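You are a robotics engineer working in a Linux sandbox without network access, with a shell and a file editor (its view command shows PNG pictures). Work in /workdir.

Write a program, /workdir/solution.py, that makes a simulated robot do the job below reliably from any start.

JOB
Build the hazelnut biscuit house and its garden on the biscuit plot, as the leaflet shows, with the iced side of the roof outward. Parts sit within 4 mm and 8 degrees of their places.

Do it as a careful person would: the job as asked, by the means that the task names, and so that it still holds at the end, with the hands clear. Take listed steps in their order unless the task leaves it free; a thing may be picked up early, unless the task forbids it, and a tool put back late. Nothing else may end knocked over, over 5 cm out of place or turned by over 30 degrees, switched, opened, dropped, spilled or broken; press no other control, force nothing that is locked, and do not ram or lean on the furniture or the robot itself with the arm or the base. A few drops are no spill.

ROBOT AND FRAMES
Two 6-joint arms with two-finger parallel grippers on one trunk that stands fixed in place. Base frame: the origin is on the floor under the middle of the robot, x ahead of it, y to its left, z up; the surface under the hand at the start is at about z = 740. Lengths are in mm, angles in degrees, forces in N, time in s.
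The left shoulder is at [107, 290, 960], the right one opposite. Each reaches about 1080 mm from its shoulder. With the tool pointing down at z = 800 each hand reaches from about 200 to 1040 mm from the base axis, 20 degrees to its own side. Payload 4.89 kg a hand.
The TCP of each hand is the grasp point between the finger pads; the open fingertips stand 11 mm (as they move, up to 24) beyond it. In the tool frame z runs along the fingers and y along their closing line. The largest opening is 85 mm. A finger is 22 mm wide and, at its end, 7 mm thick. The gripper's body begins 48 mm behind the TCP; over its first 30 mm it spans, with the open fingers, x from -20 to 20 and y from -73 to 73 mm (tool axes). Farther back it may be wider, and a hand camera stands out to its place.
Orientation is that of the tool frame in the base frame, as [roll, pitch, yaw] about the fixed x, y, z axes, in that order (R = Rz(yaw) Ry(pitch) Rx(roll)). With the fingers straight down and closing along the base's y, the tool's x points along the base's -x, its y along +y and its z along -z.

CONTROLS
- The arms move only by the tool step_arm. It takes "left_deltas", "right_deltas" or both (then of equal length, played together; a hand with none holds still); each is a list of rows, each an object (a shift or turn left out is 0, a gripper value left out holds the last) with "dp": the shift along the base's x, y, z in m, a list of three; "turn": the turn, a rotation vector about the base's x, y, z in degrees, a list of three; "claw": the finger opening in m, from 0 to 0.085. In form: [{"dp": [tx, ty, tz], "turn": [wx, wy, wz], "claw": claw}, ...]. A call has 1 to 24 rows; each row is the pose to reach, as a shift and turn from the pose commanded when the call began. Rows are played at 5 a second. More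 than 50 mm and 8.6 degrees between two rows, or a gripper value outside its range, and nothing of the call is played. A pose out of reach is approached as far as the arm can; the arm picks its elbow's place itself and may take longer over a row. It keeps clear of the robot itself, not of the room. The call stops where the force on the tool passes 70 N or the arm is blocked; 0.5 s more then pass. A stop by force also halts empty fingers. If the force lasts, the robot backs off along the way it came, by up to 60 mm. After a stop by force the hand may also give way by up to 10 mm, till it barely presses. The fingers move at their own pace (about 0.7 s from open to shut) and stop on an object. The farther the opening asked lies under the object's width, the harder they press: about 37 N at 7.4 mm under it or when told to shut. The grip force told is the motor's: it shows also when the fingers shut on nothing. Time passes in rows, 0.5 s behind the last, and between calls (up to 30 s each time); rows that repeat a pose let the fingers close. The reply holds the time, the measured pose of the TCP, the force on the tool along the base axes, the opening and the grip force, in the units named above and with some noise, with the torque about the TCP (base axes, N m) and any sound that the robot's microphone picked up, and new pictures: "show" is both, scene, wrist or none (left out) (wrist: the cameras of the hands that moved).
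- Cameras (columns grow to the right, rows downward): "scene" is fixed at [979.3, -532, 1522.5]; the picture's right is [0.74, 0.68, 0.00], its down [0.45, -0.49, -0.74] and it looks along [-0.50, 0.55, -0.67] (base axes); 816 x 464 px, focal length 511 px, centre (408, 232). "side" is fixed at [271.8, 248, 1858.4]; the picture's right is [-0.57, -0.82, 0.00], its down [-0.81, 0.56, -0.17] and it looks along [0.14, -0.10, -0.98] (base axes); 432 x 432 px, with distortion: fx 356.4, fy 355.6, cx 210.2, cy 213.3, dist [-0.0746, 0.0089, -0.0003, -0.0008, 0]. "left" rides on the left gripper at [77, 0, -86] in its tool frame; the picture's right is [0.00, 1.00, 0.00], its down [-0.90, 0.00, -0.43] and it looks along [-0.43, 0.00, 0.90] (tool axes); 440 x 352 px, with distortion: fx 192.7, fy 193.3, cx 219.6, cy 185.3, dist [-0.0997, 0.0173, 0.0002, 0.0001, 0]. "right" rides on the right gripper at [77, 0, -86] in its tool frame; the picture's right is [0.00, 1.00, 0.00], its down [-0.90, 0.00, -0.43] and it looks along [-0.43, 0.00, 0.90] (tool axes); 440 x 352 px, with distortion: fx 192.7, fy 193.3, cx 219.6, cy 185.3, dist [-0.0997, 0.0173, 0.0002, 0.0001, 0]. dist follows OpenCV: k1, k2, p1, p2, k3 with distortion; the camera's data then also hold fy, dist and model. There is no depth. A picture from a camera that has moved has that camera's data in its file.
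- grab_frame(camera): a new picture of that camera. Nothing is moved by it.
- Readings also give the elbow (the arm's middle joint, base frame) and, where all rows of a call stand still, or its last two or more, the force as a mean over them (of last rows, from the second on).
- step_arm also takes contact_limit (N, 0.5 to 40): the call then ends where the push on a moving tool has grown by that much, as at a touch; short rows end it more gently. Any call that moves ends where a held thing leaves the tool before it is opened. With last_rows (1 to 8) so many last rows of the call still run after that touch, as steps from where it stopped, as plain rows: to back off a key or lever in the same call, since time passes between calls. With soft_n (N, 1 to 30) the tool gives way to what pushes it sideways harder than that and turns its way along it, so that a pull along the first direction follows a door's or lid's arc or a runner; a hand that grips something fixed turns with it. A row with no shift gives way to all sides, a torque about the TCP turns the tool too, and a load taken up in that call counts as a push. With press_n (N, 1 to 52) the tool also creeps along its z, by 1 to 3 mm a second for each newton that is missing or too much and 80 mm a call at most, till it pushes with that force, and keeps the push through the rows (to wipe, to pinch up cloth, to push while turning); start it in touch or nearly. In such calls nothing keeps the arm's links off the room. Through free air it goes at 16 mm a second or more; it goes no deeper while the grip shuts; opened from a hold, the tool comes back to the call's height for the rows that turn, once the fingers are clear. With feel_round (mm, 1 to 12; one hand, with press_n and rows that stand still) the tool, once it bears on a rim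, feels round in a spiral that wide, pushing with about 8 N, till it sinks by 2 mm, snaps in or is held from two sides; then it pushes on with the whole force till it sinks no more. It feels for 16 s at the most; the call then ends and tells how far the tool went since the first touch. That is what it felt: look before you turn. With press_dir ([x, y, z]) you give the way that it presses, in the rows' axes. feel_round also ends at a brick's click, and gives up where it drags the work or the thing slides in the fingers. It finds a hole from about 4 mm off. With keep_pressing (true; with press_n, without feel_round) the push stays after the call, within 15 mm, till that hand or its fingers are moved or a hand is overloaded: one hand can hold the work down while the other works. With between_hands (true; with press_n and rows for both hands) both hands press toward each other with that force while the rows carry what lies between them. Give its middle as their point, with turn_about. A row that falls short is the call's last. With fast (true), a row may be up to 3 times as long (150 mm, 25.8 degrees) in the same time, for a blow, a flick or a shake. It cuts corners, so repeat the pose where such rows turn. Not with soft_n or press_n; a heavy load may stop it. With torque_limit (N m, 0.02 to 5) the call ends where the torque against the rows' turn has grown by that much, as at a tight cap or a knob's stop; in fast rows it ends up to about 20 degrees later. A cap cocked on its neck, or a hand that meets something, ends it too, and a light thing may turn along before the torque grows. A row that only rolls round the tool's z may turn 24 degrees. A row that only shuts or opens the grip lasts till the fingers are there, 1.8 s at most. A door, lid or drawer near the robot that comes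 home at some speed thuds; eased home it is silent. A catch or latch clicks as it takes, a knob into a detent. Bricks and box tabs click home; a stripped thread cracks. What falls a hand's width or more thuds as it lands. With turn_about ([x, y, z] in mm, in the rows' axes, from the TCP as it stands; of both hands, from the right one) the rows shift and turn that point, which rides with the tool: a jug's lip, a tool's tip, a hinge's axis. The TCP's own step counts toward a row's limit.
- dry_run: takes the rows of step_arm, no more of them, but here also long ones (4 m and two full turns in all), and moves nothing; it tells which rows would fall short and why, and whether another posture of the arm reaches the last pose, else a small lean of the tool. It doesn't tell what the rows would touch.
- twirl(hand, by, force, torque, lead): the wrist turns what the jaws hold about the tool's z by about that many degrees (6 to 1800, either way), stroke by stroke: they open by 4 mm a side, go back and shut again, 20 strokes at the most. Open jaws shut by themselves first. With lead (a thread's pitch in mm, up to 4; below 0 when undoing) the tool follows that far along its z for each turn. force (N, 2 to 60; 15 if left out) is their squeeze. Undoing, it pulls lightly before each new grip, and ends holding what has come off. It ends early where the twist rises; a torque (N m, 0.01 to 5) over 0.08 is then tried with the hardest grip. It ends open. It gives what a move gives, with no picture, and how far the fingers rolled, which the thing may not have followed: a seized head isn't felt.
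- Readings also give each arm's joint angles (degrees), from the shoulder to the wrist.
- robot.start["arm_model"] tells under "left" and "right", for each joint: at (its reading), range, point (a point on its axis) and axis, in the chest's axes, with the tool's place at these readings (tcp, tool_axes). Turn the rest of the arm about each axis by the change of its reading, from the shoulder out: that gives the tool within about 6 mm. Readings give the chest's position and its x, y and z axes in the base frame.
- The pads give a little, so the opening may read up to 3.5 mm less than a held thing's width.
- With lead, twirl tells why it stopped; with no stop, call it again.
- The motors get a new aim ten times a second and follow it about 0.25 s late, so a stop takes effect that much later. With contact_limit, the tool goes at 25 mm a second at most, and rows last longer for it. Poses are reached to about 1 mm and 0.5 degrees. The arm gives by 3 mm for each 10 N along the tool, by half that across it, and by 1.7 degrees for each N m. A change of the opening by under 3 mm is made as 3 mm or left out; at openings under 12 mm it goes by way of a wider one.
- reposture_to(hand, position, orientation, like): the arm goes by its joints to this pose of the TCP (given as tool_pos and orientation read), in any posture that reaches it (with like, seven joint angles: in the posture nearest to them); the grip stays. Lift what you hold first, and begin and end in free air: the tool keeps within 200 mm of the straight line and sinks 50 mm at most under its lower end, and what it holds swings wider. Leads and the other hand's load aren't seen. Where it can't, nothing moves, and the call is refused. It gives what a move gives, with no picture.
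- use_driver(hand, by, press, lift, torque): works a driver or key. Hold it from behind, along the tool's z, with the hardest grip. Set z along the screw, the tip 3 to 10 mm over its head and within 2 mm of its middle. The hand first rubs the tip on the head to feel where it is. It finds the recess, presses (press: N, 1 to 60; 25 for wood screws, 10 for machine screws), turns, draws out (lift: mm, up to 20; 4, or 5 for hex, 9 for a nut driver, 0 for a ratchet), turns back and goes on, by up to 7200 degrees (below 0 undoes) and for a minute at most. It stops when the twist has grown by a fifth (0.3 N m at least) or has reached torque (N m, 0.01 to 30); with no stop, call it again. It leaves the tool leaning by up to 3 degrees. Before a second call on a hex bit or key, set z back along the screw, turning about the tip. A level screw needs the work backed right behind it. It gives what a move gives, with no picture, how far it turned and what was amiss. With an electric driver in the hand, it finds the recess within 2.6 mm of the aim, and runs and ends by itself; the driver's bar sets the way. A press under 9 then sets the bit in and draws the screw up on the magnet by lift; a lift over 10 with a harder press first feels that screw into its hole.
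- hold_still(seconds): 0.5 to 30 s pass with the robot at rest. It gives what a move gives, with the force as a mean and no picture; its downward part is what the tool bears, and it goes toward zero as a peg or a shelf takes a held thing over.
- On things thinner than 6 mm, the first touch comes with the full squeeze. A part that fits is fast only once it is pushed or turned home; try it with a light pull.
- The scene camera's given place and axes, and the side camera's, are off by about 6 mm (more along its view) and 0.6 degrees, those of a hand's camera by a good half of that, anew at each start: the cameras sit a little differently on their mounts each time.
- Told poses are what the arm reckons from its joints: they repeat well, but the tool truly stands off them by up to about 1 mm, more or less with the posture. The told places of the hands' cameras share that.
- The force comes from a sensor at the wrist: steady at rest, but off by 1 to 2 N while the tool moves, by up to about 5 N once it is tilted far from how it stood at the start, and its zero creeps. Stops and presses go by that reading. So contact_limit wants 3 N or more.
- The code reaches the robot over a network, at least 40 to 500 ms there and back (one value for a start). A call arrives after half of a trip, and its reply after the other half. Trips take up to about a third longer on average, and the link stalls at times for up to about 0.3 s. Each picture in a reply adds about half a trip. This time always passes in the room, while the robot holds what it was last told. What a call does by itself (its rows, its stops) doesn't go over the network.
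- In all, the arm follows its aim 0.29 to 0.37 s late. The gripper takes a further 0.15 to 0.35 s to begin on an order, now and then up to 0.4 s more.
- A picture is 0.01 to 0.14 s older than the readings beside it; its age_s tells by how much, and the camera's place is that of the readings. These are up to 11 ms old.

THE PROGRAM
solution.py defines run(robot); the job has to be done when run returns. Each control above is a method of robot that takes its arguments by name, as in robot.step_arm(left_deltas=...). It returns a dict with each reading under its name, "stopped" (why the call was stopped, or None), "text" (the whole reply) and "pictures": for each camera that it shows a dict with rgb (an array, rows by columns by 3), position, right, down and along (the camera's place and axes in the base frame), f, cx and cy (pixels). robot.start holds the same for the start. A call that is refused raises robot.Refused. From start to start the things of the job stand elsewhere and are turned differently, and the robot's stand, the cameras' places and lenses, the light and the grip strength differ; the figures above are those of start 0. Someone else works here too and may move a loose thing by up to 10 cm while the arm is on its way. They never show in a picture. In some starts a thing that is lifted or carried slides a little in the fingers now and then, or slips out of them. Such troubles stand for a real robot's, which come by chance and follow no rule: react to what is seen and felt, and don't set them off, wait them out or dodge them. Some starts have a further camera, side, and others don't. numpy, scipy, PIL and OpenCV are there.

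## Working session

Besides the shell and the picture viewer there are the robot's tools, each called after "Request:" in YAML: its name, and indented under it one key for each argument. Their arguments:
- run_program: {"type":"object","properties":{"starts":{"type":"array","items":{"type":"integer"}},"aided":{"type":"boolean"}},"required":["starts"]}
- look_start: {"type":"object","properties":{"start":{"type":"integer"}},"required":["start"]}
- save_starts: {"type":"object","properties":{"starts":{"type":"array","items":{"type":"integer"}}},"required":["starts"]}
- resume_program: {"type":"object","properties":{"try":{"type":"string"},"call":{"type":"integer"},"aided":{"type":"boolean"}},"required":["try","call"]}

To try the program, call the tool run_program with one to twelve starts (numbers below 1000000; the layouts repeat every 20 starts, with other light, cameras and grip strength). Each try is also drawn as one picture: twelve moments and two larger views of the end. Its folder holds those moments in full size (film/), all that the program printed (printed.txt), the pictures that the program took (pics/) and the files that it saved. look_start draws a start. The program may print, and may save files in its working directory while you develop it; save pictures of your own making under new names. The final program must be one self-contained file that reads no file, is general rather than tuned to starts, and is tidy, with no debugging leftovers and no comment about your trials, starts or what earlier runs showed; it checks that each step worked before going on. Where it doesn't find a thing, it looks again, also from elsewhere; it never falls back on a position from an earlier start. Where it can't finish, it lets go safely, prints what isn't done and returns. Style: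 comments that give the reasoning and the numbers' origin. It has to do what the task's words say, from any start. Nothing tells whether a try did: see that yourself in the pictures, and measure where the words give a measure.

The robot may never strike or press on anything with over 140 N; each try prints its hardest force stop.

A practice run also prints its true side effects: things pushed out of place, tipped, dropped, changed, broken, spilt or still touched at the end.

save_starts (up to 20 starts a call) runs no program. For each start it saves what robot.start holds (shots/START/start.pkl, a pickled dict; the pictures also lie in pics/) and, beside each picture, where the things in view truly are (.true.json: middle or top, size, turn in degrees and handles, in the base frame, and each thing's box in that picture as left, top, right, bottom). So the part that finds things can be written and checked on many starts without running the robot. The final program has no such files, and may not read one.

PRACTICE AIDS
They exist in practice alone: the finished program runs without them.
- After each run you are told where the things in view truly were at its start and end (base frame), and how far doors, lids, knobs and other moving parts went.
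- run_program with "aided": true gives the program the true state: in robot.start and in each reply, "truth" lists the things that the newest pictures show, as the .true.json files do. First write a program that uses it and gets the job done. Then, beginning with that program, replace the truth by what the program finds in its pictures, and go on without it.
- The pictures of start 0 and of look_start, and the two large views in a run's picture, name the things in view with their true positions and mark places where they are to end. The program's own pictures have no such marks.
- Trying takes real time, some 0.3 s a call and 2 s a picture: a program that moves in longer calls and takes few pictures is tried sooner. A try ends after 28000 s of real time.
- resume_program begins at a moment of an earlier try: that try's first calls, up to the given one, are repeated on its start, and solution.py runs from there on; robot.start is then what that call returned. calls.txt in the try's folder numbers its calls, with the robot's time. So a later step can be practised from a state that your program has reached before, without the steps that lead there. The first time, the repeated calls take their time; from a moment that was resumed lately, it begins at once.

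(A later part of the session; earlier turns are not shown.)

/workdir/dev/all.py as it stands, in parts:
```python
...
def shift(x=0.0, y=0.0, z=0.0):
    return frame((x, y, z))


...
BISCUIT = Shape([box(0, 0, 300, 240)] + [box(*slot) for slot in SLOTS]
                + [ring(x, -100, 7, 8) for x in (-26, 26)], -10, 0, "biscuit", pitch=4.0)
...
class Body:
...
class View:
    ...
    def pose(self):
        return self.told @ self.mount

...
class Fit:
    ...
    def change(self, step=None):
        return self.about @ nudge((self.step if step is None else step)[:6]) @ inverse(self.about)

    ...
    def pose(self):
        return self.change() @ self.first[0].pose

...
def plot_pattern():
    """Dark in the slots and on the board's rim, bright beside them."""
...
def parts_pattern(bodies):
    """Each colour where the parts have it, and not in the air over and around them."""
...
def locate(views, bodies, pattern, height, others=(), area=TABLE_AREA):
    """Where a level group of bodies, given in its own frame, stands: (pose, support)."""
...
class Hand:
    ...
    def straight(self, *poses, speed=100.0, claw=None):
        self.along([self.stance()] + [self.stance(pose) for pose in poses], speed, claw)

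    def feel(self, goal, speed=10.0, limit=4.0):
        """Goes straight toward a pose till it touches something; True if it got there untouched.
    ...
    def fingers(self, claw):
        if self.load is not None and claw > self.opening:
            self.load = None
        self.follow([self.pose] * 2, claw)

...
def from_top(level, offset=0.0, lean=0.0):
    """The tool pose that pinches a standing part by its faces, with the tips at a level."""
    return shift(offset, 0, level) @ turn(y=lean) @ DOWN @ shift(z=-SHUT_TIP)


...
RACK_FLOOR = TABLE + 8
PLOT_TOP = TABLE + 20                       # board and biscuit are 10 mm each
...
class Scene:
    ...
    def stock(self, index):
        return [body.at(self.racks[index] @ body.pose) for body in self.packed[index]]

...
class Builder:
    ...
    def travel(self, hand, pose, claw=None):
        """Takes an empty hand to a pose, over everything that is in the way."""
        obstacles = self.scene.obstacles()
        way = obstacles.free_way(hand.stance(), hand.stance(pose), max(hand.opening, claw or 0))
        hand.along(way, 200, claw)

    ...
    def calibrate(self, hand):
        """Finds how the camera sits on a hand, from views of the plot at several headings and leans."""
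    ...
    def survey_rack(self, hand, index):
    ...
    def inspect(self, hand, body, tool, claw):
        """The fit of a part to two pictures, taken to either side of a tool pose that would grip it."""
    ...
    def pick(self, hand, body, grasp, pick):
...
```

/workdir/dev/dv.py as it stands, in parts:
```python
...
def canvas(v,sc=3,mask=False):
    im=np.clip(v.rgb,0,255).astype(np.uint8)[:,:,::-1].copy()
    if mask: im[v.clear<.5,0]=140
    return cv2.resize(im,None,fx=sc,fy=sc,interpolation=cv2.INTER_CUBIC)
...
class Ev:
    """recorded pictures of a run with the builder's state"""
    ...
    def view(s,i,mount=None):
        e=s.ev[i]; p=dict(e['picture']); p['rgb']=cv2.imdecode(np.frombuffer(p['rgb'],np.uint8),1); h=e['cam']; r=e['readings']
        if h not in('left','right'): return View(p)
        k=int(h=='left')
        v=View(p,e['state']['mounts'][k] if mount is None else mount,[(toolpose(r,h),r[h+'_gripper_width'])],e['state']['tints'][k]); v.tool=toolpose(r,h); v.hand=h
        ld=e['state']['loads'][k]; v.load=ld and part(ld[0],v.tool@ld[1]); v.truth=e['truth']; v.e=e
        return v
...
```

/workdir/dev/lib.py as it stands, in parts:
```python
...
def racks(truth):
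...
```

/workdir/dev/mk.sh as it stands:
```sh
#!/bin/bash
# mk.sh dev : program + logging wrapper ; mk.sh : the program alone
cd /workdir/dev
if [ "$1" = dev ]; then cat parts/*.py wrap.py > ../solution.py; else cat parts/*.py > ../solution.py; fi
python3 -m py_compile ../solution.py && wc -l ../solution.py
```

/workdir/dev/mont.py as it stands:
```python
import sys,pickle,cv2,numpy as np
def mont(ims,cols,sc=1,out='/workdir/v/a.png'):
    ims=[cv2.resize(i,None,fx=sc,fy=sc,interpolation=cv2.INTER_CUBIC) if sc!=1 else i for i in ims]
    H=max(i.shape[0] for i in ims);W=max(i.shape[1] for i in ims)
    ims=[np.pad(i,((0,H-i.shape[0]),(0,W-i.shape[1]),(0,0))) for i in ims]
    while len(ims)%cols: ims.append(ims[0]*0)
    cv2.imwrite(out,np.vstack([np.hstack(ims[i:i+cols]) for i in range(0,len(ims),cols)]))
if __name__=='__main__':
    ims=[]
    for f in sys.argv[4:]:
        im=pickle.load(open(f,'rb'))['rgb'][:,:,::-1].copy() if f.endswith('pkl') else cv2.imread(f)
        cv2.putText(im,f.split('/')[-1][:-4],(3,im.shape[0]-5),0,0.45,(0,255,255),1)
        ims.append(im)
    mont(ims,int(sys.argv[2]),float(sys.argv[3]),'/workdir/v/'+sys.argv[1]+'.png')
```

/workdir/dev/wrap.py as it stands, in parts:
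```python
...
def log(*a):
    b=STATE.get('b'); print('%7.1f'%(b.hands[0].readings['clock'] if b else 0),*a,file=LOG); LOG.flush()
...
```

View /workdir/v/a.png

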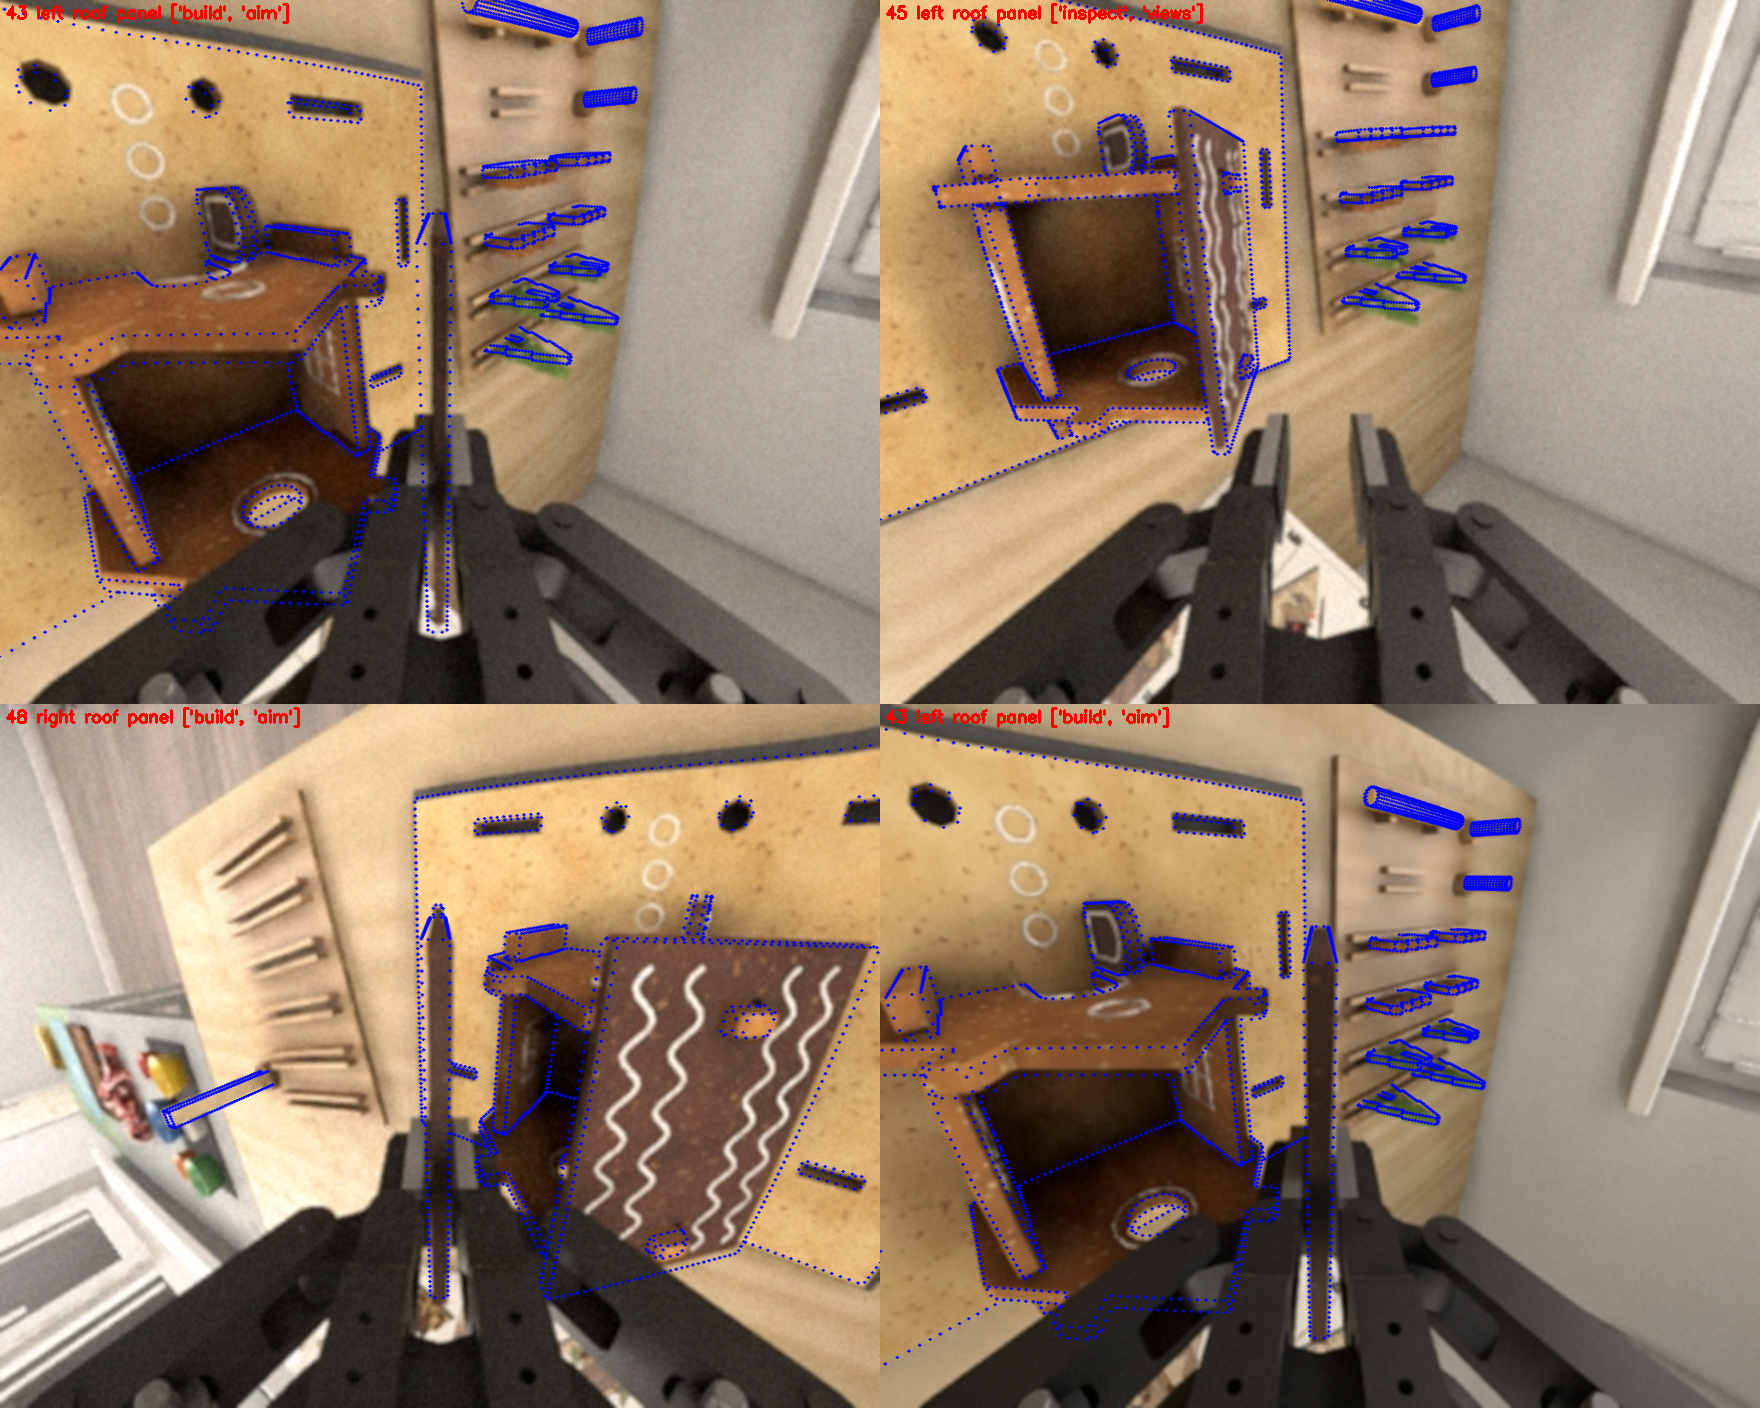

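```bash
cd /workdir/dev; ls ../runs/011_start3 ../runs/009_start9 | grep -v pkl | head -30; grep -hE "^roof|^ +(shut|up|own) .*roof" ../runs/009_start*/printed.txt | grep -v "^roof" | cut -c1-100 | head -50; python3 - <<'E'
from dv import *
A=Ev('011_start3'); B=Ev('011_start9')
ims=[canvas(A.view(43),5)[450:1400,950:1250],canvas(A.view(48),5)[450:1400,950:1250],canvas(B.view(43),5)[450:1400,950:1250],canvas(A.view(45),5)[200:1150,600:1000],canvas(A.view(44),5)[200:1150,1100:1500]]
cv2.imwrite('/workdir/v/a.png',np.hstack(ims))
E
```

```text
../runs/009_start9:
calls.txt
film
film.png
pics
printed.txt
solution.py

../runs/011_start3:
calls.txt
film
film.png
log.txt
pics
printed.txt
solution.py
    shut 188.2 w 5.6 F 40.2 ('roof panel', array([ 0.6,  0.9, 55. ]), 90)
    up 191.9 w 5.6 F 39.8 ('roof panel', array([ 0.3,  0.7, 56.1]), 90)
    own 199.4 w 5.6 F 39.7 ('roof panel', array([ 0.4,  0.3, 55.5]), 90)
    shut 223.3 w 5.2 F 39.6 ('roof panel', array([-0.6,  0.3, 55. ]), 89)
    up 227.1 w 4.9 F 39.6 ('roof panel', array([-0.2,  0.5, 55.9]), 90)
    own 234.7 w 4.9 F 39.0 ('roof panel', array([-0.7,  0.4, 57.6]), 90)
    shut 218.6 w 6.8 F 21.7 ('roof panel', array([-0.2,  0.3, 55.5]), 90)
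    up 223.1 w 6.8 F 21.6 ('roof panel', array([ 0. , -0.2, 56.5]), 90)
    own 231.3 w 6.8 F 22.1 ('roof panel', array([ 0.3,  0.4, 55.8]), 90)
    shut 258.0 w 6.8 F 21.9 ('roof panel', array([-0.4, -0.7, 55.2]), 90)
    up 262.4 w 6.8 F 22.0 ('roof panel', array([-0.3, -0.2, 55.6]), 90)
    own 270.6 w 6.8 F 21.7 ('roof panel', array([-0.1, -0.1, 56. ]), 90)
    shut 194.7 w 4.7 F 38.0 ('roof panel', array([ 0.6, -0.1, 54.8]), 90)
    up 198.3 w 4.3 F 37.9 ('roof panel', array([ 0.2, -0.4, 55.4]), 90)
    own 205.8 w 4.3 F 37.6 ('roof panel', array([ 0. , -0.3, 55.2]), 90)
    shut 227.8 w 0.0 F 33.4 ('roof panel', array([-0.1, -0.6, 91.8]), 90)
    shut 194.4 w 6.4 F 32.2 ('roof panel', array([-0.1,  0.1, 55.5]), 90)
    up 198.1 w 6.4 F 32.4 ('roof panel', array([ 0.3, -0.4, 55.5]), 90)
    own 205.7 w 6.4 F 33.0 ('roof panel', array([ 0.2,  0. , 56. ]), 90)
    shut 229.7 w 6.0 F 31.5 ('roof panel', array([-1.4, -0.6, 54.9]), 90)
    up 233.3 w 6.0 F 31.6 ('roof panel', array([-0.9,  0.3, 55.7]), 90)
    own 241.0 w 6.0 F 31.5 ('roof panel', array([-1.4, -0.3, 54.8]), 90)
    own 282.0 w 6.4 F 32.1 ('roof panel', array([ -12.1, -260.4,  204.3]), 90)
    shut 229.6 w 5.6 F 29.8 ('roof panel', array([ 0.4,  0.2, 55.2]), 90)
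    up 234.3 w 5.6 F 29.5 ('roof panel', array([-0.2, -0.3, 55.5]), 90)
    own 243.0 w 5.6 F 29.2 ('roof panel', array([ 0.4,  0.5, 55.6]), 90)
    shut 271.1 w 6.3 F 30.1 ('roof panel', array([-0.5,  0.3, 56.1]), 90)
    up 275.9 w 6.3 F 30.6 ('roof panel', array([ 0.2, -0.2, 55.5]), 90)
    own 284.8 w 6.3 F 30.5 ('roof panel', array([ 0.4,  0.1, 55.2]), 90)
    shut 186.6 w 5.9 F 40.9 ('roof panel', array([-0.5,  0.4, 55. ]), 90)
    up 190.4 w 5.9 F 40.7 ('roof panel', array([-1. ,  0.3, 56. ]), 90)
    own 197.6 w 5.9 F 40.8 ('roof panel', array([-0.6,  0.1, 55. ]), 90)
    shut 220.2 w 5.9 F 40.1 ('roof panel', array([-0.5, -0.1, 55.4]), 90)
    up 223.8 w 5.9 F 40.8 ('roof panel', array([-0.5,  0.3, 56.1]), 90)
    own 231.1 w 5.9 F 40.4 ('roof panel', array([ 0.1, -0.2, 55.8]), 90)
    shut 204.1 w 6.4 F 31.1 ('roof panel', array([-0.6,  0.1, 55.7]), 90)
    up 208.2 w 6.4 F 31.1 ('roof panel', array([-0.7, -0.3, 55.5]), 90)
    own 216.1 w 6.4 F 31.4 ('roof panel', array([ 0.1, -0.4, 56.3]), 90)
    shut 241.6 w 6.4 F 31.6 ('roof panel', array([-0.4, -0.6, 56.2]), 90)
    up 245.6 w 6.4 F 31.1 ('roof panel', array([-0.3,  0.2, 54.7]), 90)
    own 253.6 w 6.4 F 31.5 ('roof panel', array([ 0.2,  0.1, 55.4]), 90)
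    shut 185.0 w 6.5 F 31.5 ('roof panel', array([ 0.4, -0.1, 54.9]), 90)
    up 188.6 w 6.5 F 31.2 ('roof panel', array([-0.3,  0.1, 56. ]), 90)
    own 196.0 w 6.5 F 31.8 ('roof panel', array([ 0.2,  0.2, 55.3]), 90)
    shut 218.9 w 6.5 F 31.4 ('roof panel', array([ 0.1, -0.1, 55.1]), 90)
    up 222.4 w 6.5 F 31.7 ('roof panel', array([ 0.1, -0.1, 55.4]), 90)
    own 229.8 w 6.5 F 31.1 ('roof panel', array([-0.3, -0.5, 55.8]), 90)
```

View /workdir/v/a.png

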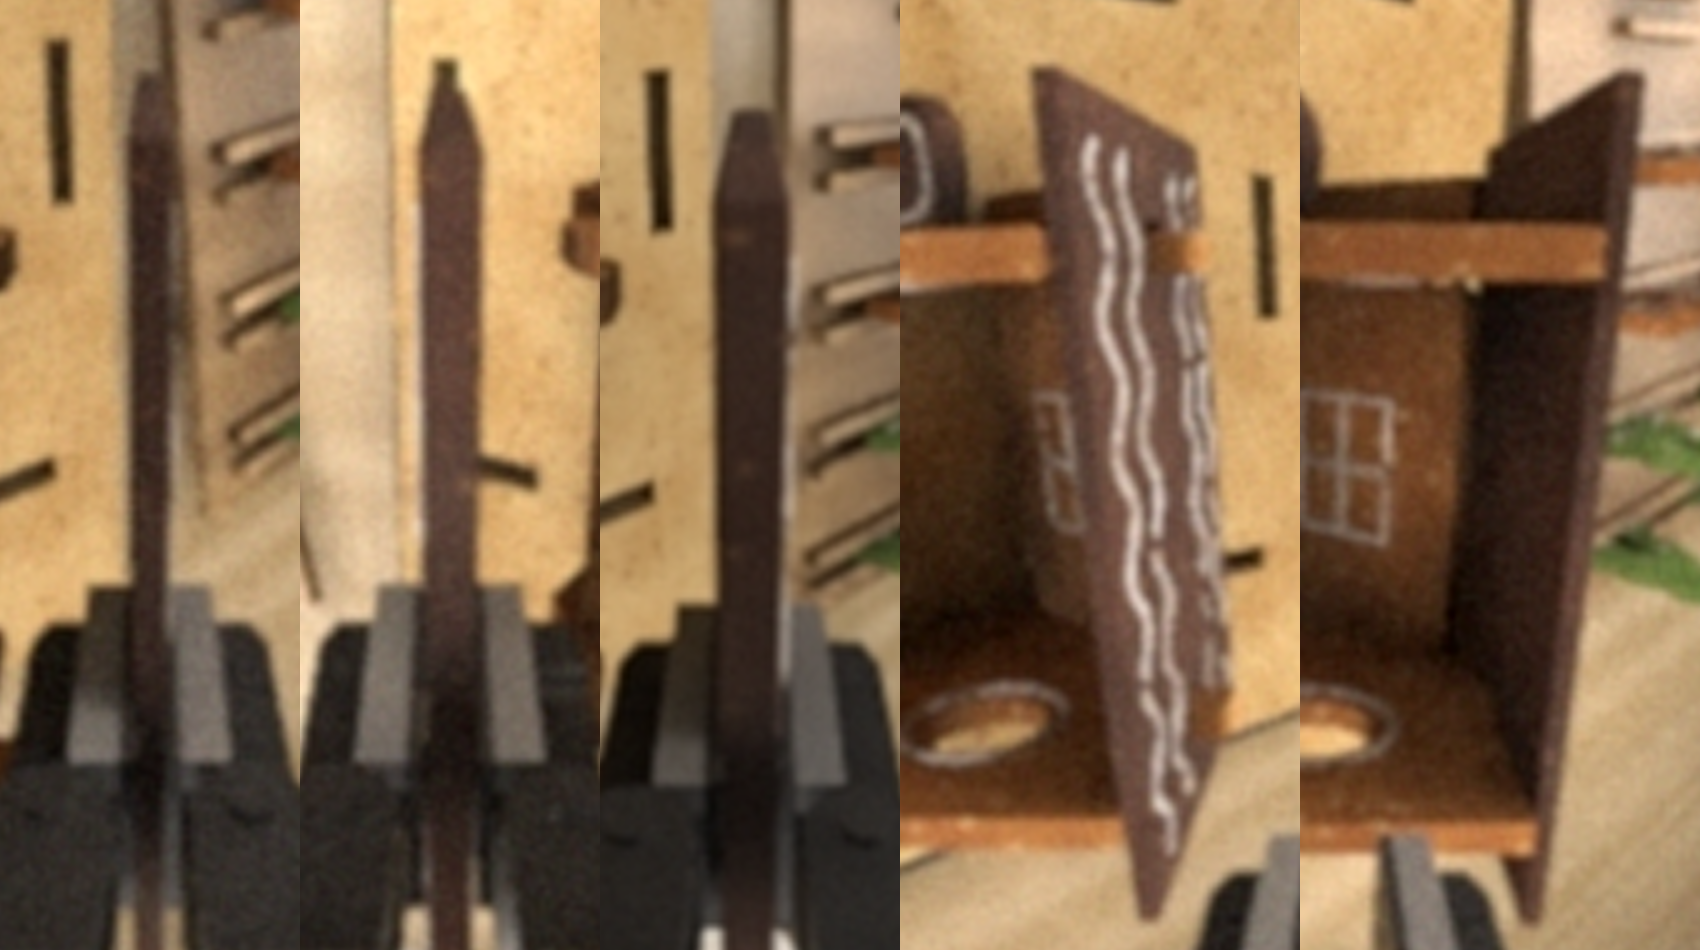

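```bash
cd /workdir/dev; cat > extra.py <<'E'
def run(robot):
    b=Builder(robot); sc=b.scene
    views=[h.view(robot.start["pictures"][h.side]) for h in b.hands]
    sc.plot,_=locate(views,[Body("plot",BISCUIT,np.eye(4))],plot_pattern(),PLOT_TOP)
    for index,parts in enumerate(sc.packed): sc.racks[index],_=locate(views,parts,parts_pattern(parts),RACK_FLOOR)
    h=b.hands[0]; b.calibrate(h); b.survey_rack(h,0)
    res={}
    for k,level in ((0,28),(2,18.5),(5,80)):
        body=sc.stock(0)[k]; pick=body.pose@from_top(level)
        fit=b.inspect(h,body,pick,21); pick=fit.change()@pick
        b.travel(h,pick@shift(z=-55),21); h.feel(pick,20,5)
        for rep in range(5):
            for name,seq in (('5.5',(5.5,)),('5',(5,)),('4.2',(4.2,)),('10>4.2',(10,4.2)),('10>3.4',(10,3.4)),('3',(3,))):
                if name=='3' and k==2: continue
                for c in seq: h.fingers(c)
                res.setdefault(name,[]).append((h.opening,h.squeeze))
                h.fingers(21)
        h.straight(h.pose@shift(z=-70))
    for name,r in res.items(): log('RES',name,' '.join('%.1f/%.0f'%x for x in r))
E
./mk.sh dev
```

```text
1379 ../solution.py
```

Request:
run_program:
  starts: [0,3,13]

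```text
start 0: the program ran to its end; ended at 378 s after 240 calls; force stops 0; side effects: none; picture: runs/012_start0/film.png
truly, at the start (base frame, mm): biscuit plot middle [512.0, -41.0, 750.0], turned 179.0 degrees; biscuit wall middle [382.0, -300.0, 785.0], turned -86.0 degrees; window gable middle [637.0, -284.0, 808.0], turned -86.0 degrees; roof panel middle [535.0, -291.0, 796.0], turned 70.0 degrees; fir tree foot middle [578.0, 338.0, 775.0], turned -91.0 degrees; fir tree crown middle [629.0, 336.0, 786.0], turned -91.0 degrees; gate post middle [426.0, 371.0, 776.0], turned -91.0 degrees; biscuit wall middle [433.0, -297.0, 785.0], turned -86.0 degrees; doorway gable middle [586.0, -287.0, 808.0], turned -86.0 degrees; roof panel middle [484.0, -294.0, 796.0], turned 70.0 degrees; fir tree foot middle [576.0, 238.0, 775.0], turned -91.0 degrees; fir tree crown middle [627.0, 237.0, 786.0], turned -91.0 degrees; gate post middle [375.0, 373.0, 776.0], turned -91.0 degrees; biscuit fence middle [527.0, 339.0, 768.0], turned -91.0 degrees; biscuit fence middle [525.0, 239.0, 768.0], turned -91.0 degrees; biscuit fence middle [476.0, 340.0, 768.0], turned -91.0 degrees
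truly, at the end (base frame, mm): biscuit plot middle [512.0, -41.0, 750.0], turned 179.0 degrees; biscuit wall middle [382.0, -300.0, 785.0], turned -86.0 degrees; window gable middle [623.0, -286.0, 806.0], turned -86.0 degrees; roof panel middle [535.0, -291.0, 796.0], turned 73.0 degrees; fir tree foot middle [578.0, 338.0, 775.0], turned -91.0 degrees; fir tree crown middle [629.0, 336.0, 786.0], turned -91.0 degrees; gate post middle [426.0, 371.0, 776.0], turned -91.0 degrees; biscuit wall middle [433.0, -297.0, 785.0], turned -86.0 degrees; doorway gable middle [586.0, -287.0, 808.0], turned -86.0 degrees; roof panel middle [484.0, -294.0, 796.0], turned 72.0 degrees; fir tree foot middle [576.0, 238.0, 775.0], turned -91.0 degrees; fir tree crown middle [627.0, 237.0, 786.0], turned -91.0 degrees; gate post middle [375.0, 373.0, 776.0], turned -91.0 degrees; biscuit fence middle [527.0, 339.0, 768.0], turned -91.0 degrees; biscuit fence middle [525.0, 239.0, 768.0], turned -91.0 degrees; biscuit fence middle [476.0, 340.0, 768.0], turned -91.0 degrees

start 3: the program ran to its end; ended at 474 s after 240 calls; force stops 0; side effects: house gable0 broken; picture: runs/012_start3/film.png
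truly, at the start (base frame, mm): biscuit plot middle [515.0, -68.0, 750.0], turned -97.0 degrees; biscuit wall middle [370.0, -409.0, 785.0], turned -82.0 degrees; window gable middle [623.0, -375.0, 808.0], turned -82.0 degrees; roof panel middle [521.0, -389.0, 796.0], turned 74.0 degrees; fir tree foot middle [575.0, 285.0, 775.0], turned -90.0 degrees; fir tree crown middle [626.0, 285.0, 786.0], turned -90.0 degrees; gate post middle [422.0, 315.0, 776.0], turned -90.0 degrees; biscuit wall middle [420.0, -402.0, 785.0], turned -82.0 degrees; doorway gable middle [572.0, -382.0, 808.0], turned -82.0 degrees; roof panel middle [471.0, -395.0, 796.0], turned 74.0 degrees; fir tree foot middle [575.0, 185.0, 775.0], turned -90.0 degrees; fir tree crown middle [626.0, 185.0, 786.0], turned -90.0 degrees; gate post middle [371.0, 315.0, 776.0], turned -90.0 degrees; biscuit fence middle [524.0, 285.0, 768.0], turned -90.0 degrees; biscuit fence middle [524.0, 185.0, 768.0], turned -90.0 degrees; biscuit fence middle [473.0, 285.0, 768.0], turned -90.0 degrees
truly, at the end (base frame, mm): biscuit plot middle [515.0, -68.0, 750.0], turned -97.0 degrees; biscuit wall middle [371.0, -408.0, 785.0], turned -83.0 degrees; window gable middle [641.0, -373.0, 805.0], turned -83.0 degrees; roof panel middle [522.0, -389.0, 796.0], turned 72.0 degrees; fir tree foot middle [575.0, 285.0, 775.0], turned -90.0 degrees; fir tree crown middle [626.0, 285.0, 786.0], turned -90.0 degrees; gate post middle [422.0, 315.0, 776.0], turned -90.0 degrees; biscuit wall middle [421.0, -402.0, 785.0], turned -83.0 degrees; doorway gable middle [572.0, -382.0, 808.0], turned -83.0 degrees; roof panel middle [470.0, -395.0, 796.0], turned 72.0 degrees; fir tree foot middle [575.0, 185.0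, 775.0], turned -90.0 degrees; fir tree crown middle [626.0, 185.0, 786.0], turned -90.0 degrees; gate post middle [371.0, 315.0, 776.0], turned -90.0 degrees; biscuit fence middle [524.0, 285.0, 768.0], turned -90.0 degrees; biscuit fence middle [524.0, 185.0, 768.0], turned -90.0 degrees; biscuit fence middle [473.0, 285.0, 768.0], turned -90.0 degrees

start 13: the program ran to its end; ended at 405 s after 240 calls; force stops 0; side effects: none; picture: runs/012_start13/film.png
truly, at the start (base frame, mm): biscuit plot middle [613.0, -87.0, 750.0], turned -89.0 degrees; biscuit wall middle [471.0, -348.0, 785.0], turned -90.0 degrees; window gable middle [726.0, -348.0, 808.0], turned -90.0 degrees; roof panel middle [624.0, -348.0, 796.0], turned 67.0 degrees; fir tree foot middle [673.0, 283.0, 775.0], turned -88.0 degrees; fir tree crown middle [724.0, 285.0, 786.0], turned -88.0 degrees; gate post middle [519.0, 308.0, 776.0], turned -88.0 degrees; biscuit wall middle [522.0, -348.0, 785.0], turned -90.0 degrees; doorway gable middle [675.0, -348.0, 808.0], turned -90.0 degrees; roof panel middle [573.0, -348.0, 796.0], turned 67.0 degrees; fir tree foot middle [677.0, 183.0, 775.0], turned -88.0 degrees; fir tree crown middle [728.0, 185.0, 786.0], turned -88.0 degrees; gate post middle [468.0, 306.0, 776.0], turned -88.0 degrees; biscuit fence middle [622.0, 282.0, 768.0], turned -88.0 degrees; biscuit fence middle [626.0, 182.0, 768.0], turned -88.0 degrees; biscuit fence middle [571.0, 280.0, 768.0], turned -88.0 degrees
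truly, at the end (base frame, mm): biscuit plot middle [613.0, -87.0, 750.0], turned -89.0 degrees; biscuit wall middle [470.0, -348.0, 785.0], turned -90.0 degrees; window gable middle [724.0, -348.0, 808.0], turned -90.0 degrees; roof panel middle [623.0, -348.0, 796.0], turned 67.0 degrees; fir tree foot middle [673.0, 283.0, 775.0], turned -88.0 degrees; fir tree crown middle [724.0, 285.0, 786.0], turned -88.0 degrees; gate post middle [519.0, 308.0, 776.0], turned -88.0 degrees; biscuit wall middle [521.0, -348.0, 785.0], turned -90.0 degrees; doorway gable middle [674.0, -348.0, 808.0], turned -90.0 degrees; roof panel middle [571.0, -348.0, 796.0], turned 67.0 degrees; fir tree foot middle [677.0, 183.0, 775.0], turned -88.0 degrees; fir tree crown middle [728.0, 185.0, 786.0], turned -88.0 degrees; gate post middle [468.0, 306.0, 776.0], turned -88.0 degrees; biscuit fence middle [622.0, 282.0, 768.0], turned -88.0 degrees; biscuit fence middle [626.0, 182.0, 768.0], turned -88.0 degrees; biscuit fence middle [571.0, 280.0, 768.0], turned -88.0 degrees
```

```bash
cd /workdir; grep -h RES runs/012_*/log.txt
```

```text
  377.6 RES 5.5 5.6/30 6.0/0 6.0/0 6.0/0 6.0/0 6.0/31 6.0/0 6.0/0 6.0/0 6.0/0 5.6/31 6.0/0 6.0/0 6.0/0 6.0/0
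  377.6 RES 5 6.0/0 6.0/0 5.3/6 6.0/0 5.3/5 5.6/34 5.6/6 5.6/7 5.6/6 5.6/6 6.0/0 5.3/6 5.3/5 4.8/5 5.3/6
  377.6 RES 4.2 6.0/6 5.3/5 5.3/6 5.3/6 5.3/6 5.6/6 5.6/6 5.6/6 5.6/6 5.6/6 5.6/6 5.3/6 5.3/6 4.8/6 5.3/6
  377.6 RES 10>4.2 6.0/6 5.3/7 5.3/6 5.3/6 5.3/6 5.6/6 5.6/6 5.6/7 5.6/6 5.6/6 5.6/6 5.3/6 5.3/6 4.8/6 5.3/6
  377.6 RES 10>3.4 5.3/35 5.3/34 5.3/35 5.3/34 5.3/34 5.6/35 5.6/35 5.6/34 5.6/35 5.6/35 5.3/35 4.8/35 4.8/35 4.8/35 4.8/35
  377.6 RES 3 5.3/13 5.3/13 5.3/13 5.3/12 5.3/13 5.3/13 4.8/13 4.8/13 4.8/13 4.8/13
  405.0 RES 5.5 6.8/4 6.8/26 6.8/27 6.8/28 6.8/28 6.8/26 6.8/27 6.8/28 6.8/28 6.8/27 6.8/27 6.8/6 6.8/28 6.8/6 6.8/29
  405.0 RES 5 6.8/28 6.8/28 6.8/27 6.8/27 6.8/27 6.8/8 6.8/27 6.8/28 6.8/27 6.8/28 6.8/8 6.8/29 6.8/28 6.8/4 6.8/28
  405.0 RES 4.2 6.8/8 6.8/8 6.8/8 6.8/8 6.8/8 6.8/11 6.8/9 6.8/8 6.8/8 6.8/9 6.8/10 6.8/29 6.8/8 6.8/10 6.8/9
  405.0 RES 10>4.2 6.8/28 6.8/28 6.8/28 6.8/28 6.8/29 6.8/27 6.8/9 6.8/28 6.8/28 6.8/28 6.8/28 6.8/29 6.8/28 6.8/29 6.8/29
  405.0 RES 10>3.4 6.8/29 6.8/29 6.8/30 6.8/29 6.8/30 6.8/28 6.8/29 6.8/29 6.8/28 6.8/29 6.8/29 6.8/30 6.8/29 6.8/28 6.8/29
  405.0 RES 3 6.8/29 6.8/30 6.8/29 6.8/29 6.8/29 6.8/14 6.8/30 6.8/14 6.8/29 6.8/29
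  473.6 RES 5.5 6.8/6 6.1/0 6.1/0 6.1/0 6.1/0 5.1/34 6.1/0 6.1/0 6.1/0 6.1/0 4.8/35 6.1/0 6.1/0 6.1/0 6.1/0
  473.6 RES 5 6.8/6 6.1/0 6.1/0 6.1/0 6.1/0 6.1/0 4.1/6 4.1/6 4.1/5 4.1/5 6.1/0 4.4/6 4.1/5 4.1/6 4.1/6
  473.6 RES 4.2 5.4/37 5.1/7 5.1/7 5.1/7 5.1/8 4.8/7 4.1/6 4.1/6 4.1/6 4.1/6 4.8/7 4.1/6 4.1/6 4.1/6 4.1/6
  473.6 RES 10>4.2 5.4/7 5.1/7 5.1/7 5.1/7 5.1/7 4.8/7 4.1/6 4.1/5 4.1/6 4.1/6 4.8/7 4.1/7 4.1/6 4.1/6 4.1/6
  473.6 RES 10>3.4 5.1/41 4.8/41 4.8/41 4.8/40 4.8/40 4.4/40 4.1/40 4.1/40 4.1/40 4.1/40 4.4/41 4.1/41 4.1/41 4.1/40 4.1/40
  473.6 RES 3 5.1/16 5.1/16 5.1/15 5.1/15 5.1/15 4.1/15 4.1/14 4.1/14 4.1/15 4.1/14
```

```bash
cd /workdir/dev; grep fingers ../runs/012_start13/log.txt | head -44 | awk '{printf "%s %s/%s | ", $1, $(NF-1), $NF} END {print ""}'
cat > extra.py <<'E'
def run(robot):
    b=Builder(robot); sc=b.scene
    views=[h.view(robot.start["pictures"][h.side]) for h in b.hands]
    sc.plot,_=locate(views,[Body("plot",BISCUIT,np.eye(4))],plot_pattern(),PLOT_TOP)
    for index,parts in enumerate(sc.packed): sc.racks[index],_=locate(views,parts,parts_pattern(parts),RACK_FLOOR)
    h=b.hands[0]; b.calibrate(h); b.survey_rack(h,0)
    res={}
    body=sc.stock(0)[0]; pick=body.pose@from_top(28)
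    fit=b.inspect(h,body,pick,21); pick=fit.change()@pick
    b.travel(h,pick@shift(z=-55),21); h.feel(pick,20,5)
    def rows(claws,dz=0):
        h.readings.update(robot.step_arm(right_deltas=[{'dp':[0,0,dz/1000*(k+1)/len(claws)],'claw':c/1000} for k,c in enumerate(claws)]))
        return '%.1f/%.0f'%(h.opening,h.squeeze)
    for rep in range(4):
        for first in (13,17,21,27,36):
            for claw in (2.0,3.0,3.6,4.2,4.8):
                h.fingers(first); res.setdefault('%d>%.1f'%(first,claw),[]).append(rows([claw]*2))
        for name,seq in (('ramp',[17,13.8,10.6,7.4,4.2]),('ramp2',[14,7.6,4.2,4.2]),('ramp3',[12,8,4.2,4.2]),('fine',list(np.linspace(20,3.6,20)))):
            h.fingers(21); res.setdefault(name,[]).append(rows(seq))
        h.fingers(21); h.fingers(10); out=[rows([3.4]*2)]
        h.readings.update(robot.hold_still(seconds=2)); out.append('%.0f'%h.squeeze)
        out.append(rows([3.4]*2)); out.append(rows([3.7]*2)); out.append(rows([4.4]*2)); out.append(rows([3.0]*2))
        res.setdefault('after',[]).append(','.join(out))
    h.fingers(21); h.straight(h.pose@shift(z=-70))
    for name,r in res.items(): log('RES',name,' '.join(r))
E
./mk.sh dev
```

```text
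46.4 6.8/4.0 | 48.0 20.8/0.0 | 49.5 6.8/28.1 | 51.1 20.8/0.1 | 52.6 6.8/8.0 | 54.2 21.2/0.1 | 55.8 10.4/0.2 | 57.5 6.8/28.5 | 59.0 20.8/0.0 | 60.5 10.0/0.1 | 62.3 6.8/29.3 | 63.9 20.8/0.1 | 65.4 6.8/29.3 | 67.4 20.8/0.1 | 69.0 6.8/25.9 | 70.6 20.8/0.0 | 72.4 6.8/27.6 | 74.2 20.8/0.0 | 75.7 6.8/7.6 | 77.3 21.2/0.1 | 78.9 10.4/0.0 | 80.4 6.8/28.3 | 82.0 20.8/0.0 | 83.6 10.0/0.1 | 84.9 6.8/29.3 | 86.5 20.8/0.1 | 88.1 6.8/29.5 | 89.8 20.8/0.2 | 91.6 6.8/27.3 | 93.4 20.8/0.1 | 95.0 6.8/27.1 | 96.7 20.8/0.0 | 98.3 6.8/8.0 | 99.7 21.2/0.0 | 101.2 10.4/0.1 | 102.8 6.8/28.2 | 104.4 20.8/0.1 | 105.9 10.0/0.0 | 107.7 6.8/29.6 | 109.7 20.8/0.1 | 111.2 6.8/29.0 | 112.8 20.8/0.0 | 114.4 6.8/27.8 | 116.0 20.8/0.1 | 
1379 ../solution.py
```

Request:
run_program:
  starts: [13,9]
  aided: true

```text
start 13: the program ran to its end; ended at 518 s after 289 calls; force stops 0; side effects: none; picture: runs/013_start13/film.png
truly, at the start (base frame, mm): biscuit plot middle [613.0, -87.0, 750.0], turned -89.0 degrees; biscuit wall middle [471.0, -348.0, 785.0], turned -90.0 degrees; window gable middle [726.0, -348.0, 808.0], turned -90.0 degrees; roof panel middle [624.0, -348.0, 796.0], turned 67.0 degrees; fir tree foot middle [673.0, 283.0, 775.0], turned -88.0 degrees; fir tree crown middle [724.0, 285.0, 786.0], turned -88.0 degrees; gate post middle [519.0, 308.0, 776.0], turned -88.0 degrees; biscuit wall middle [522.0, -348.0, 785.0], turned -90.0 degrees; doorway gable middle [675.0, -348.0, 808.0], turned -90.0 degrees; roof panel middle [573.0, -348.0, 796.0], turned 67.0 degrees; fir tree foot middle [677.0, 183.0, 775.0], turned -88.0 degrees; fir tree crown middle [728.0, 185.0, 786.0], turned -88.0 degrees; gate post middle [468.0, 306.0, 776.0], turned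 -88.0 degrees; biscuit fence middle [622.0, 282.0, 768.0], turned -88.0 degrees; biscuit fence middle [626.0, 182.0, 768.0], turned -88.0 degrees; biscuit fence middle [571.0, 280.0, 768.0], turned -88.0 degrees
truly, at the end (base frame, mm): biscuit plot middle [613.0, -87.0, 750.0], turned -89.0 degrees; biscuit wall middle [471.0, -349.0, 785.0], turned -90.0 degrees; window gable middle [726.0, -348.0, 808.0], turned -90.0 degrees; roof panel middle [624.0, -348.0, 796.0], turned 67.0 degrees; fir tree foot middle [673.0, 283.0, 775.0], turned -88.0 degrees; fir tree crown middle [724.0, 285.0, 786.0], turned -88.0 degrees; gate post middle [519.0, 308.0, 776.0], turned -88.0 degrees; biscuit wall middle [522.0, -348.0, 785.0], turned -90.0 degrees; doorway gable middle [675.0, -348.0, 808.0], turned -90.0 degrees; roof panel middle [573.0, -348.0, 796.0], turned 67.0 degrees; fir tree foot middle [677.0, 183.0, 775.0], turned -88.0 degrees; fir tree crown middle [728.0, 185.0, 786.0], turned -88.0 degrees; gate post middle [468.0, 306.0, 776.0], turned -88.0 degrees; biscuit fence middle [622.0, 282.0, 768.0], turned -88.0 degrees; biscuit fence middle [626.0, 182.0, 768.0], turned -88.0 degrees; biscuit fence middle [571.0, 280.0, 768.0], turned -88.0 degrees

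start 9: the program ran to its end; ended at 481 s after 289 calls; force stops 0; side effects: none; picture: runs/013_start9/film.png
truly, at the start (base frame, mm): biscuit plot middle [498.0, -70.0, 750.0], turned -90.0 degrees; biscuit wall middle [369.0, -391.0, 785.0], turned -89.0 degrees; window gable middle [624.0, -385.0, 808.0], turned -89.0 degrees; roof panel middle [522.0, -387.0, 796.0], turned 68.0 degrees; fir tree foot middle [574.0, 285.0, 775.0], turned -90.0 degrees; fir tree crown middle [625.0, 285.0, 786.0], turned -90.0 degrees; gate post middle [421.0, 315.0, 776.0], turned -90.0 degrees; biscuit wall middle [420.0, -389.0, 785.0], turned -89.0 degrees; doorway gable middle [573.0, -386.0, 808.0], turned -89.0 degrees; roof panel middle [471.0, -388.0, 796.0], turned 68.0 degrees; fir tree foot middle [574.0, 185.0, 775.0], turned -90.0 degrees; fir tree crown middle [625.0, 185.0, 786.0], turned -90.0 degrees; gate post middle [370.0, 315.0, 776.0], turned -90.0 degrees; biscuit fence middle [523.0, 285.0, 768.0], turned -90.0 degrees; biscuit fence middle [523.0, 185.0, 768.0], turned -90.0 degrees; biscuit fence middle [472.0, 285.0, 768.0], turned -90.0 degrees
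truly, at the end (base frame, mm): biscuit plot middle [498.0, -70.0, 750.0], turned -90.0 degrees; biscuit wall middle [370.0, -391.0, 785.0], turned -89.0 degrees; window gable middle [624.0, -385.0, 808.0], turned -89.0 degrees; roof panel middle [522.0, -387.0, 796.0], turned 68.0 degrees; fir tree foot middle [574.0, 285.0, 775.0], turned -90.0 degrees; fir tree crown middle [625.0, 285.0, 786.0], turned -90.0 degrees; gate post middle [421.0, 315.0, 776.0], turned -90.0 degrees; biscuit wall middle [420.0, -389.0, 785.0], turned -89.0 degrees; doorway gable middle [573.0, -386.0, 808.0], turned -89.0 degrees; roof panel middle [471.0, -388.0, 796.0], turned 68.0 degrees; fir tree foot middle [574.0, 185.0, 775.0], turned -90.0 degrees; fir tree crown middle [625.0, 185.0, 786.0], turned -90.0 degrees; gate post middle [370.0, 315.0, 776.0], turned -90.0 degrees; biscuit fence middle [523.0, 285.0, 768.0], turned -90.0 degrees; biscuit fence middle [523.0, 185.0, 768.0], turned -90.0 degrees; biscuit fence middle [472.0, 285.0, 768.0], turned -90.0 degrees
```

```bash
cd /workdir; paste <(grep -h RES runs/013_start13/log.txt | cut -c13-) <(grep -h RES runs/013_start9/log.txt | cut -c13-)
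```

```text
13>2.0 6.8/32 6.8/32 6.8/32 6.8/31	13>2.0 6.8/29 6.8/30 6.8/30 6.8/31
13>3.0 6.8/29 6.8/30 6.8/29 6.8/29	13>3.0 6.8/27 6.8/28 6.8/28 6.8/27
13>3.6 6.8/30 6.8/30 6.8/31 6.8/30	13>3.6 6.8/28 6.8/29 6.8/29 6.8/29
13>4.2 6.8/8 6.8/8 6.8/8 6.8/7	13>4.2 6.8/8 6.8/8 6.8/8 6.8/8
13>4.8 6.8/5 6.8/6 6.8/6 6.8/6	13>4.8 6.8/6 6.8/5 6.8/6 6.8/6
17>2.0 6.8/31 6.8/31 6.8/31 6.8/32	17>2.0 6.8/15 6.8/29 6.8/30 6.8/29
17>3.0 6.8/30 6.8/28 6.8/30 6.8/30	17>3.0 6.8/13 6.8/28 6.8/29 6.8/28
17>3.6 6.8/30 6.8/30 6.8/30 6.8/30	17>3.6 6.8/28 6.8/28 6.8/28 6.8/29
17>4.2 6.8/8 6.8/7 6.8/7 6.8/8	17>4.2 6.8/7 6.8/8 6.8/8 6.8/8
17>4.8 6.8/6 6.8/6 6.8/6 6.8/6	17>4.8 6.8/6 6.8/5 6.8/6 6.8/6
21>2.0 6.8/31 6.8/31 6.8/31 6.8/31	21>2.0 6.8/16 6.8/16 6.8/29 6.8/30
21>3.0 6.8/30 6.8/30 6.8/30 6.8/31	21>3.0 6.8/13 6.8/12 6.8/28 6.8/28
21>3.6 6.8/30 6.8/30 6.8/30 6.8/31	21>3.6 6.8/28 6.8/28 6.8/29 6.8/28
21>4.2 6.8/8 6.8/7 6.8/7 6.8/8	21>4.2 6.8/8 6.8/7 6.8/8 6.8/8
21>4.8 6.8/5 6.8/6 6.8/6 6.8/6	21>4.8 6.8/5 6.8/5 6.8/5 6.8/6
27>2.0 6.8/30 6.8/32 6.8/31 6.8/31	27>2.0 6.8/16 6.8/16 6.8/30 6.8/29
27>3.0 6.8/29 6.8/29 6.8/29 6.8/30	27>3.0 6.8/13 6.8/13 6.8/28 6.8/28
27>3.6 6.8/30 6.8/30 6.8/30 6.8/30	27>3.6 6.8/28 6.8/29 6.8/28 6.8/29
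27>4.2 6.8/8 6.8/7 6.8/8 6.8/7	27>4.2 6.8/8 6.8/8 6.8/8 6.8/8
27>4.8 6.8/6 6.8/6 6.8/6 6.8/6	27>4.8 6.8/5 6.8/6 6.8/5 6.8/5
36>2.0 6.8/30 6.8/31 6.8/31 6.8/30	36>2.0 6.8/16 6.8/16 6.8/29 6.8/30
36>3.0 6.8/30 6.8/30 6.8/29 6.8/30	36>3.0 6.8/13 6.8/13 6.8/28 6.8/29
36>3.6 6.8/30 6.8/30 6.8/30 6.8/30	36>3.6 6.8/27 6.8/28 6.8/29 6.8/29
36>4.2 6.8/8 6.8/7 6.8/8 6.8/8	36>4.2 6.8/8 6.8/8 6.8/7 6.8/7
36>4.8 6.8/6 6.8/6 6.8/6 6.8/6	36>4.8 6.8/6 6.8/6 6.8/5 6.8/6
ramp 6.8/28 6.8/29 6.8/27 6.8/29	ramp 6.8/27 6.8/27 6.8/9 6.8/27
ramp2 6.8/8 6.8/7 6.8/28 6.8/8	ramp2 6.8/8 6.8/8 6.8/26 6.8/8
ramp3 6.8/30 6.8/9 6.8/7 6.8/8	ramp3 6.8/7 6.8/9 6.8/10 6.8/7
fine 6.8/28 6.8/28 6.8/27 6.8/10	fine 6.8/26 6.8/27 6.8/29 6.8/26
after 6.8/30,30,6.8/30,6.8/30,6.8/30,6.8/29 6.8/30,30,6.8/30,6.8/30,6.8/30,6.8/30 6.8/30,30,6.8/30,6.8/30,6.8/30,6.8/30 6.8/30,30,6.8/30,6.8/29,6.8/30,6.8/30	after 6.8/28,28,6.8/28,6.8/28,6.8/29,6.8/28 6.8/29,29,6.8/29,6.8/29,6.8/28,6.8/28 6.8/28,29,6.8/28,6.8/29,6.8/28,6.8/28 6.8/29,29,6.8/29,6.8/28,6.8/29,6.8/28
```

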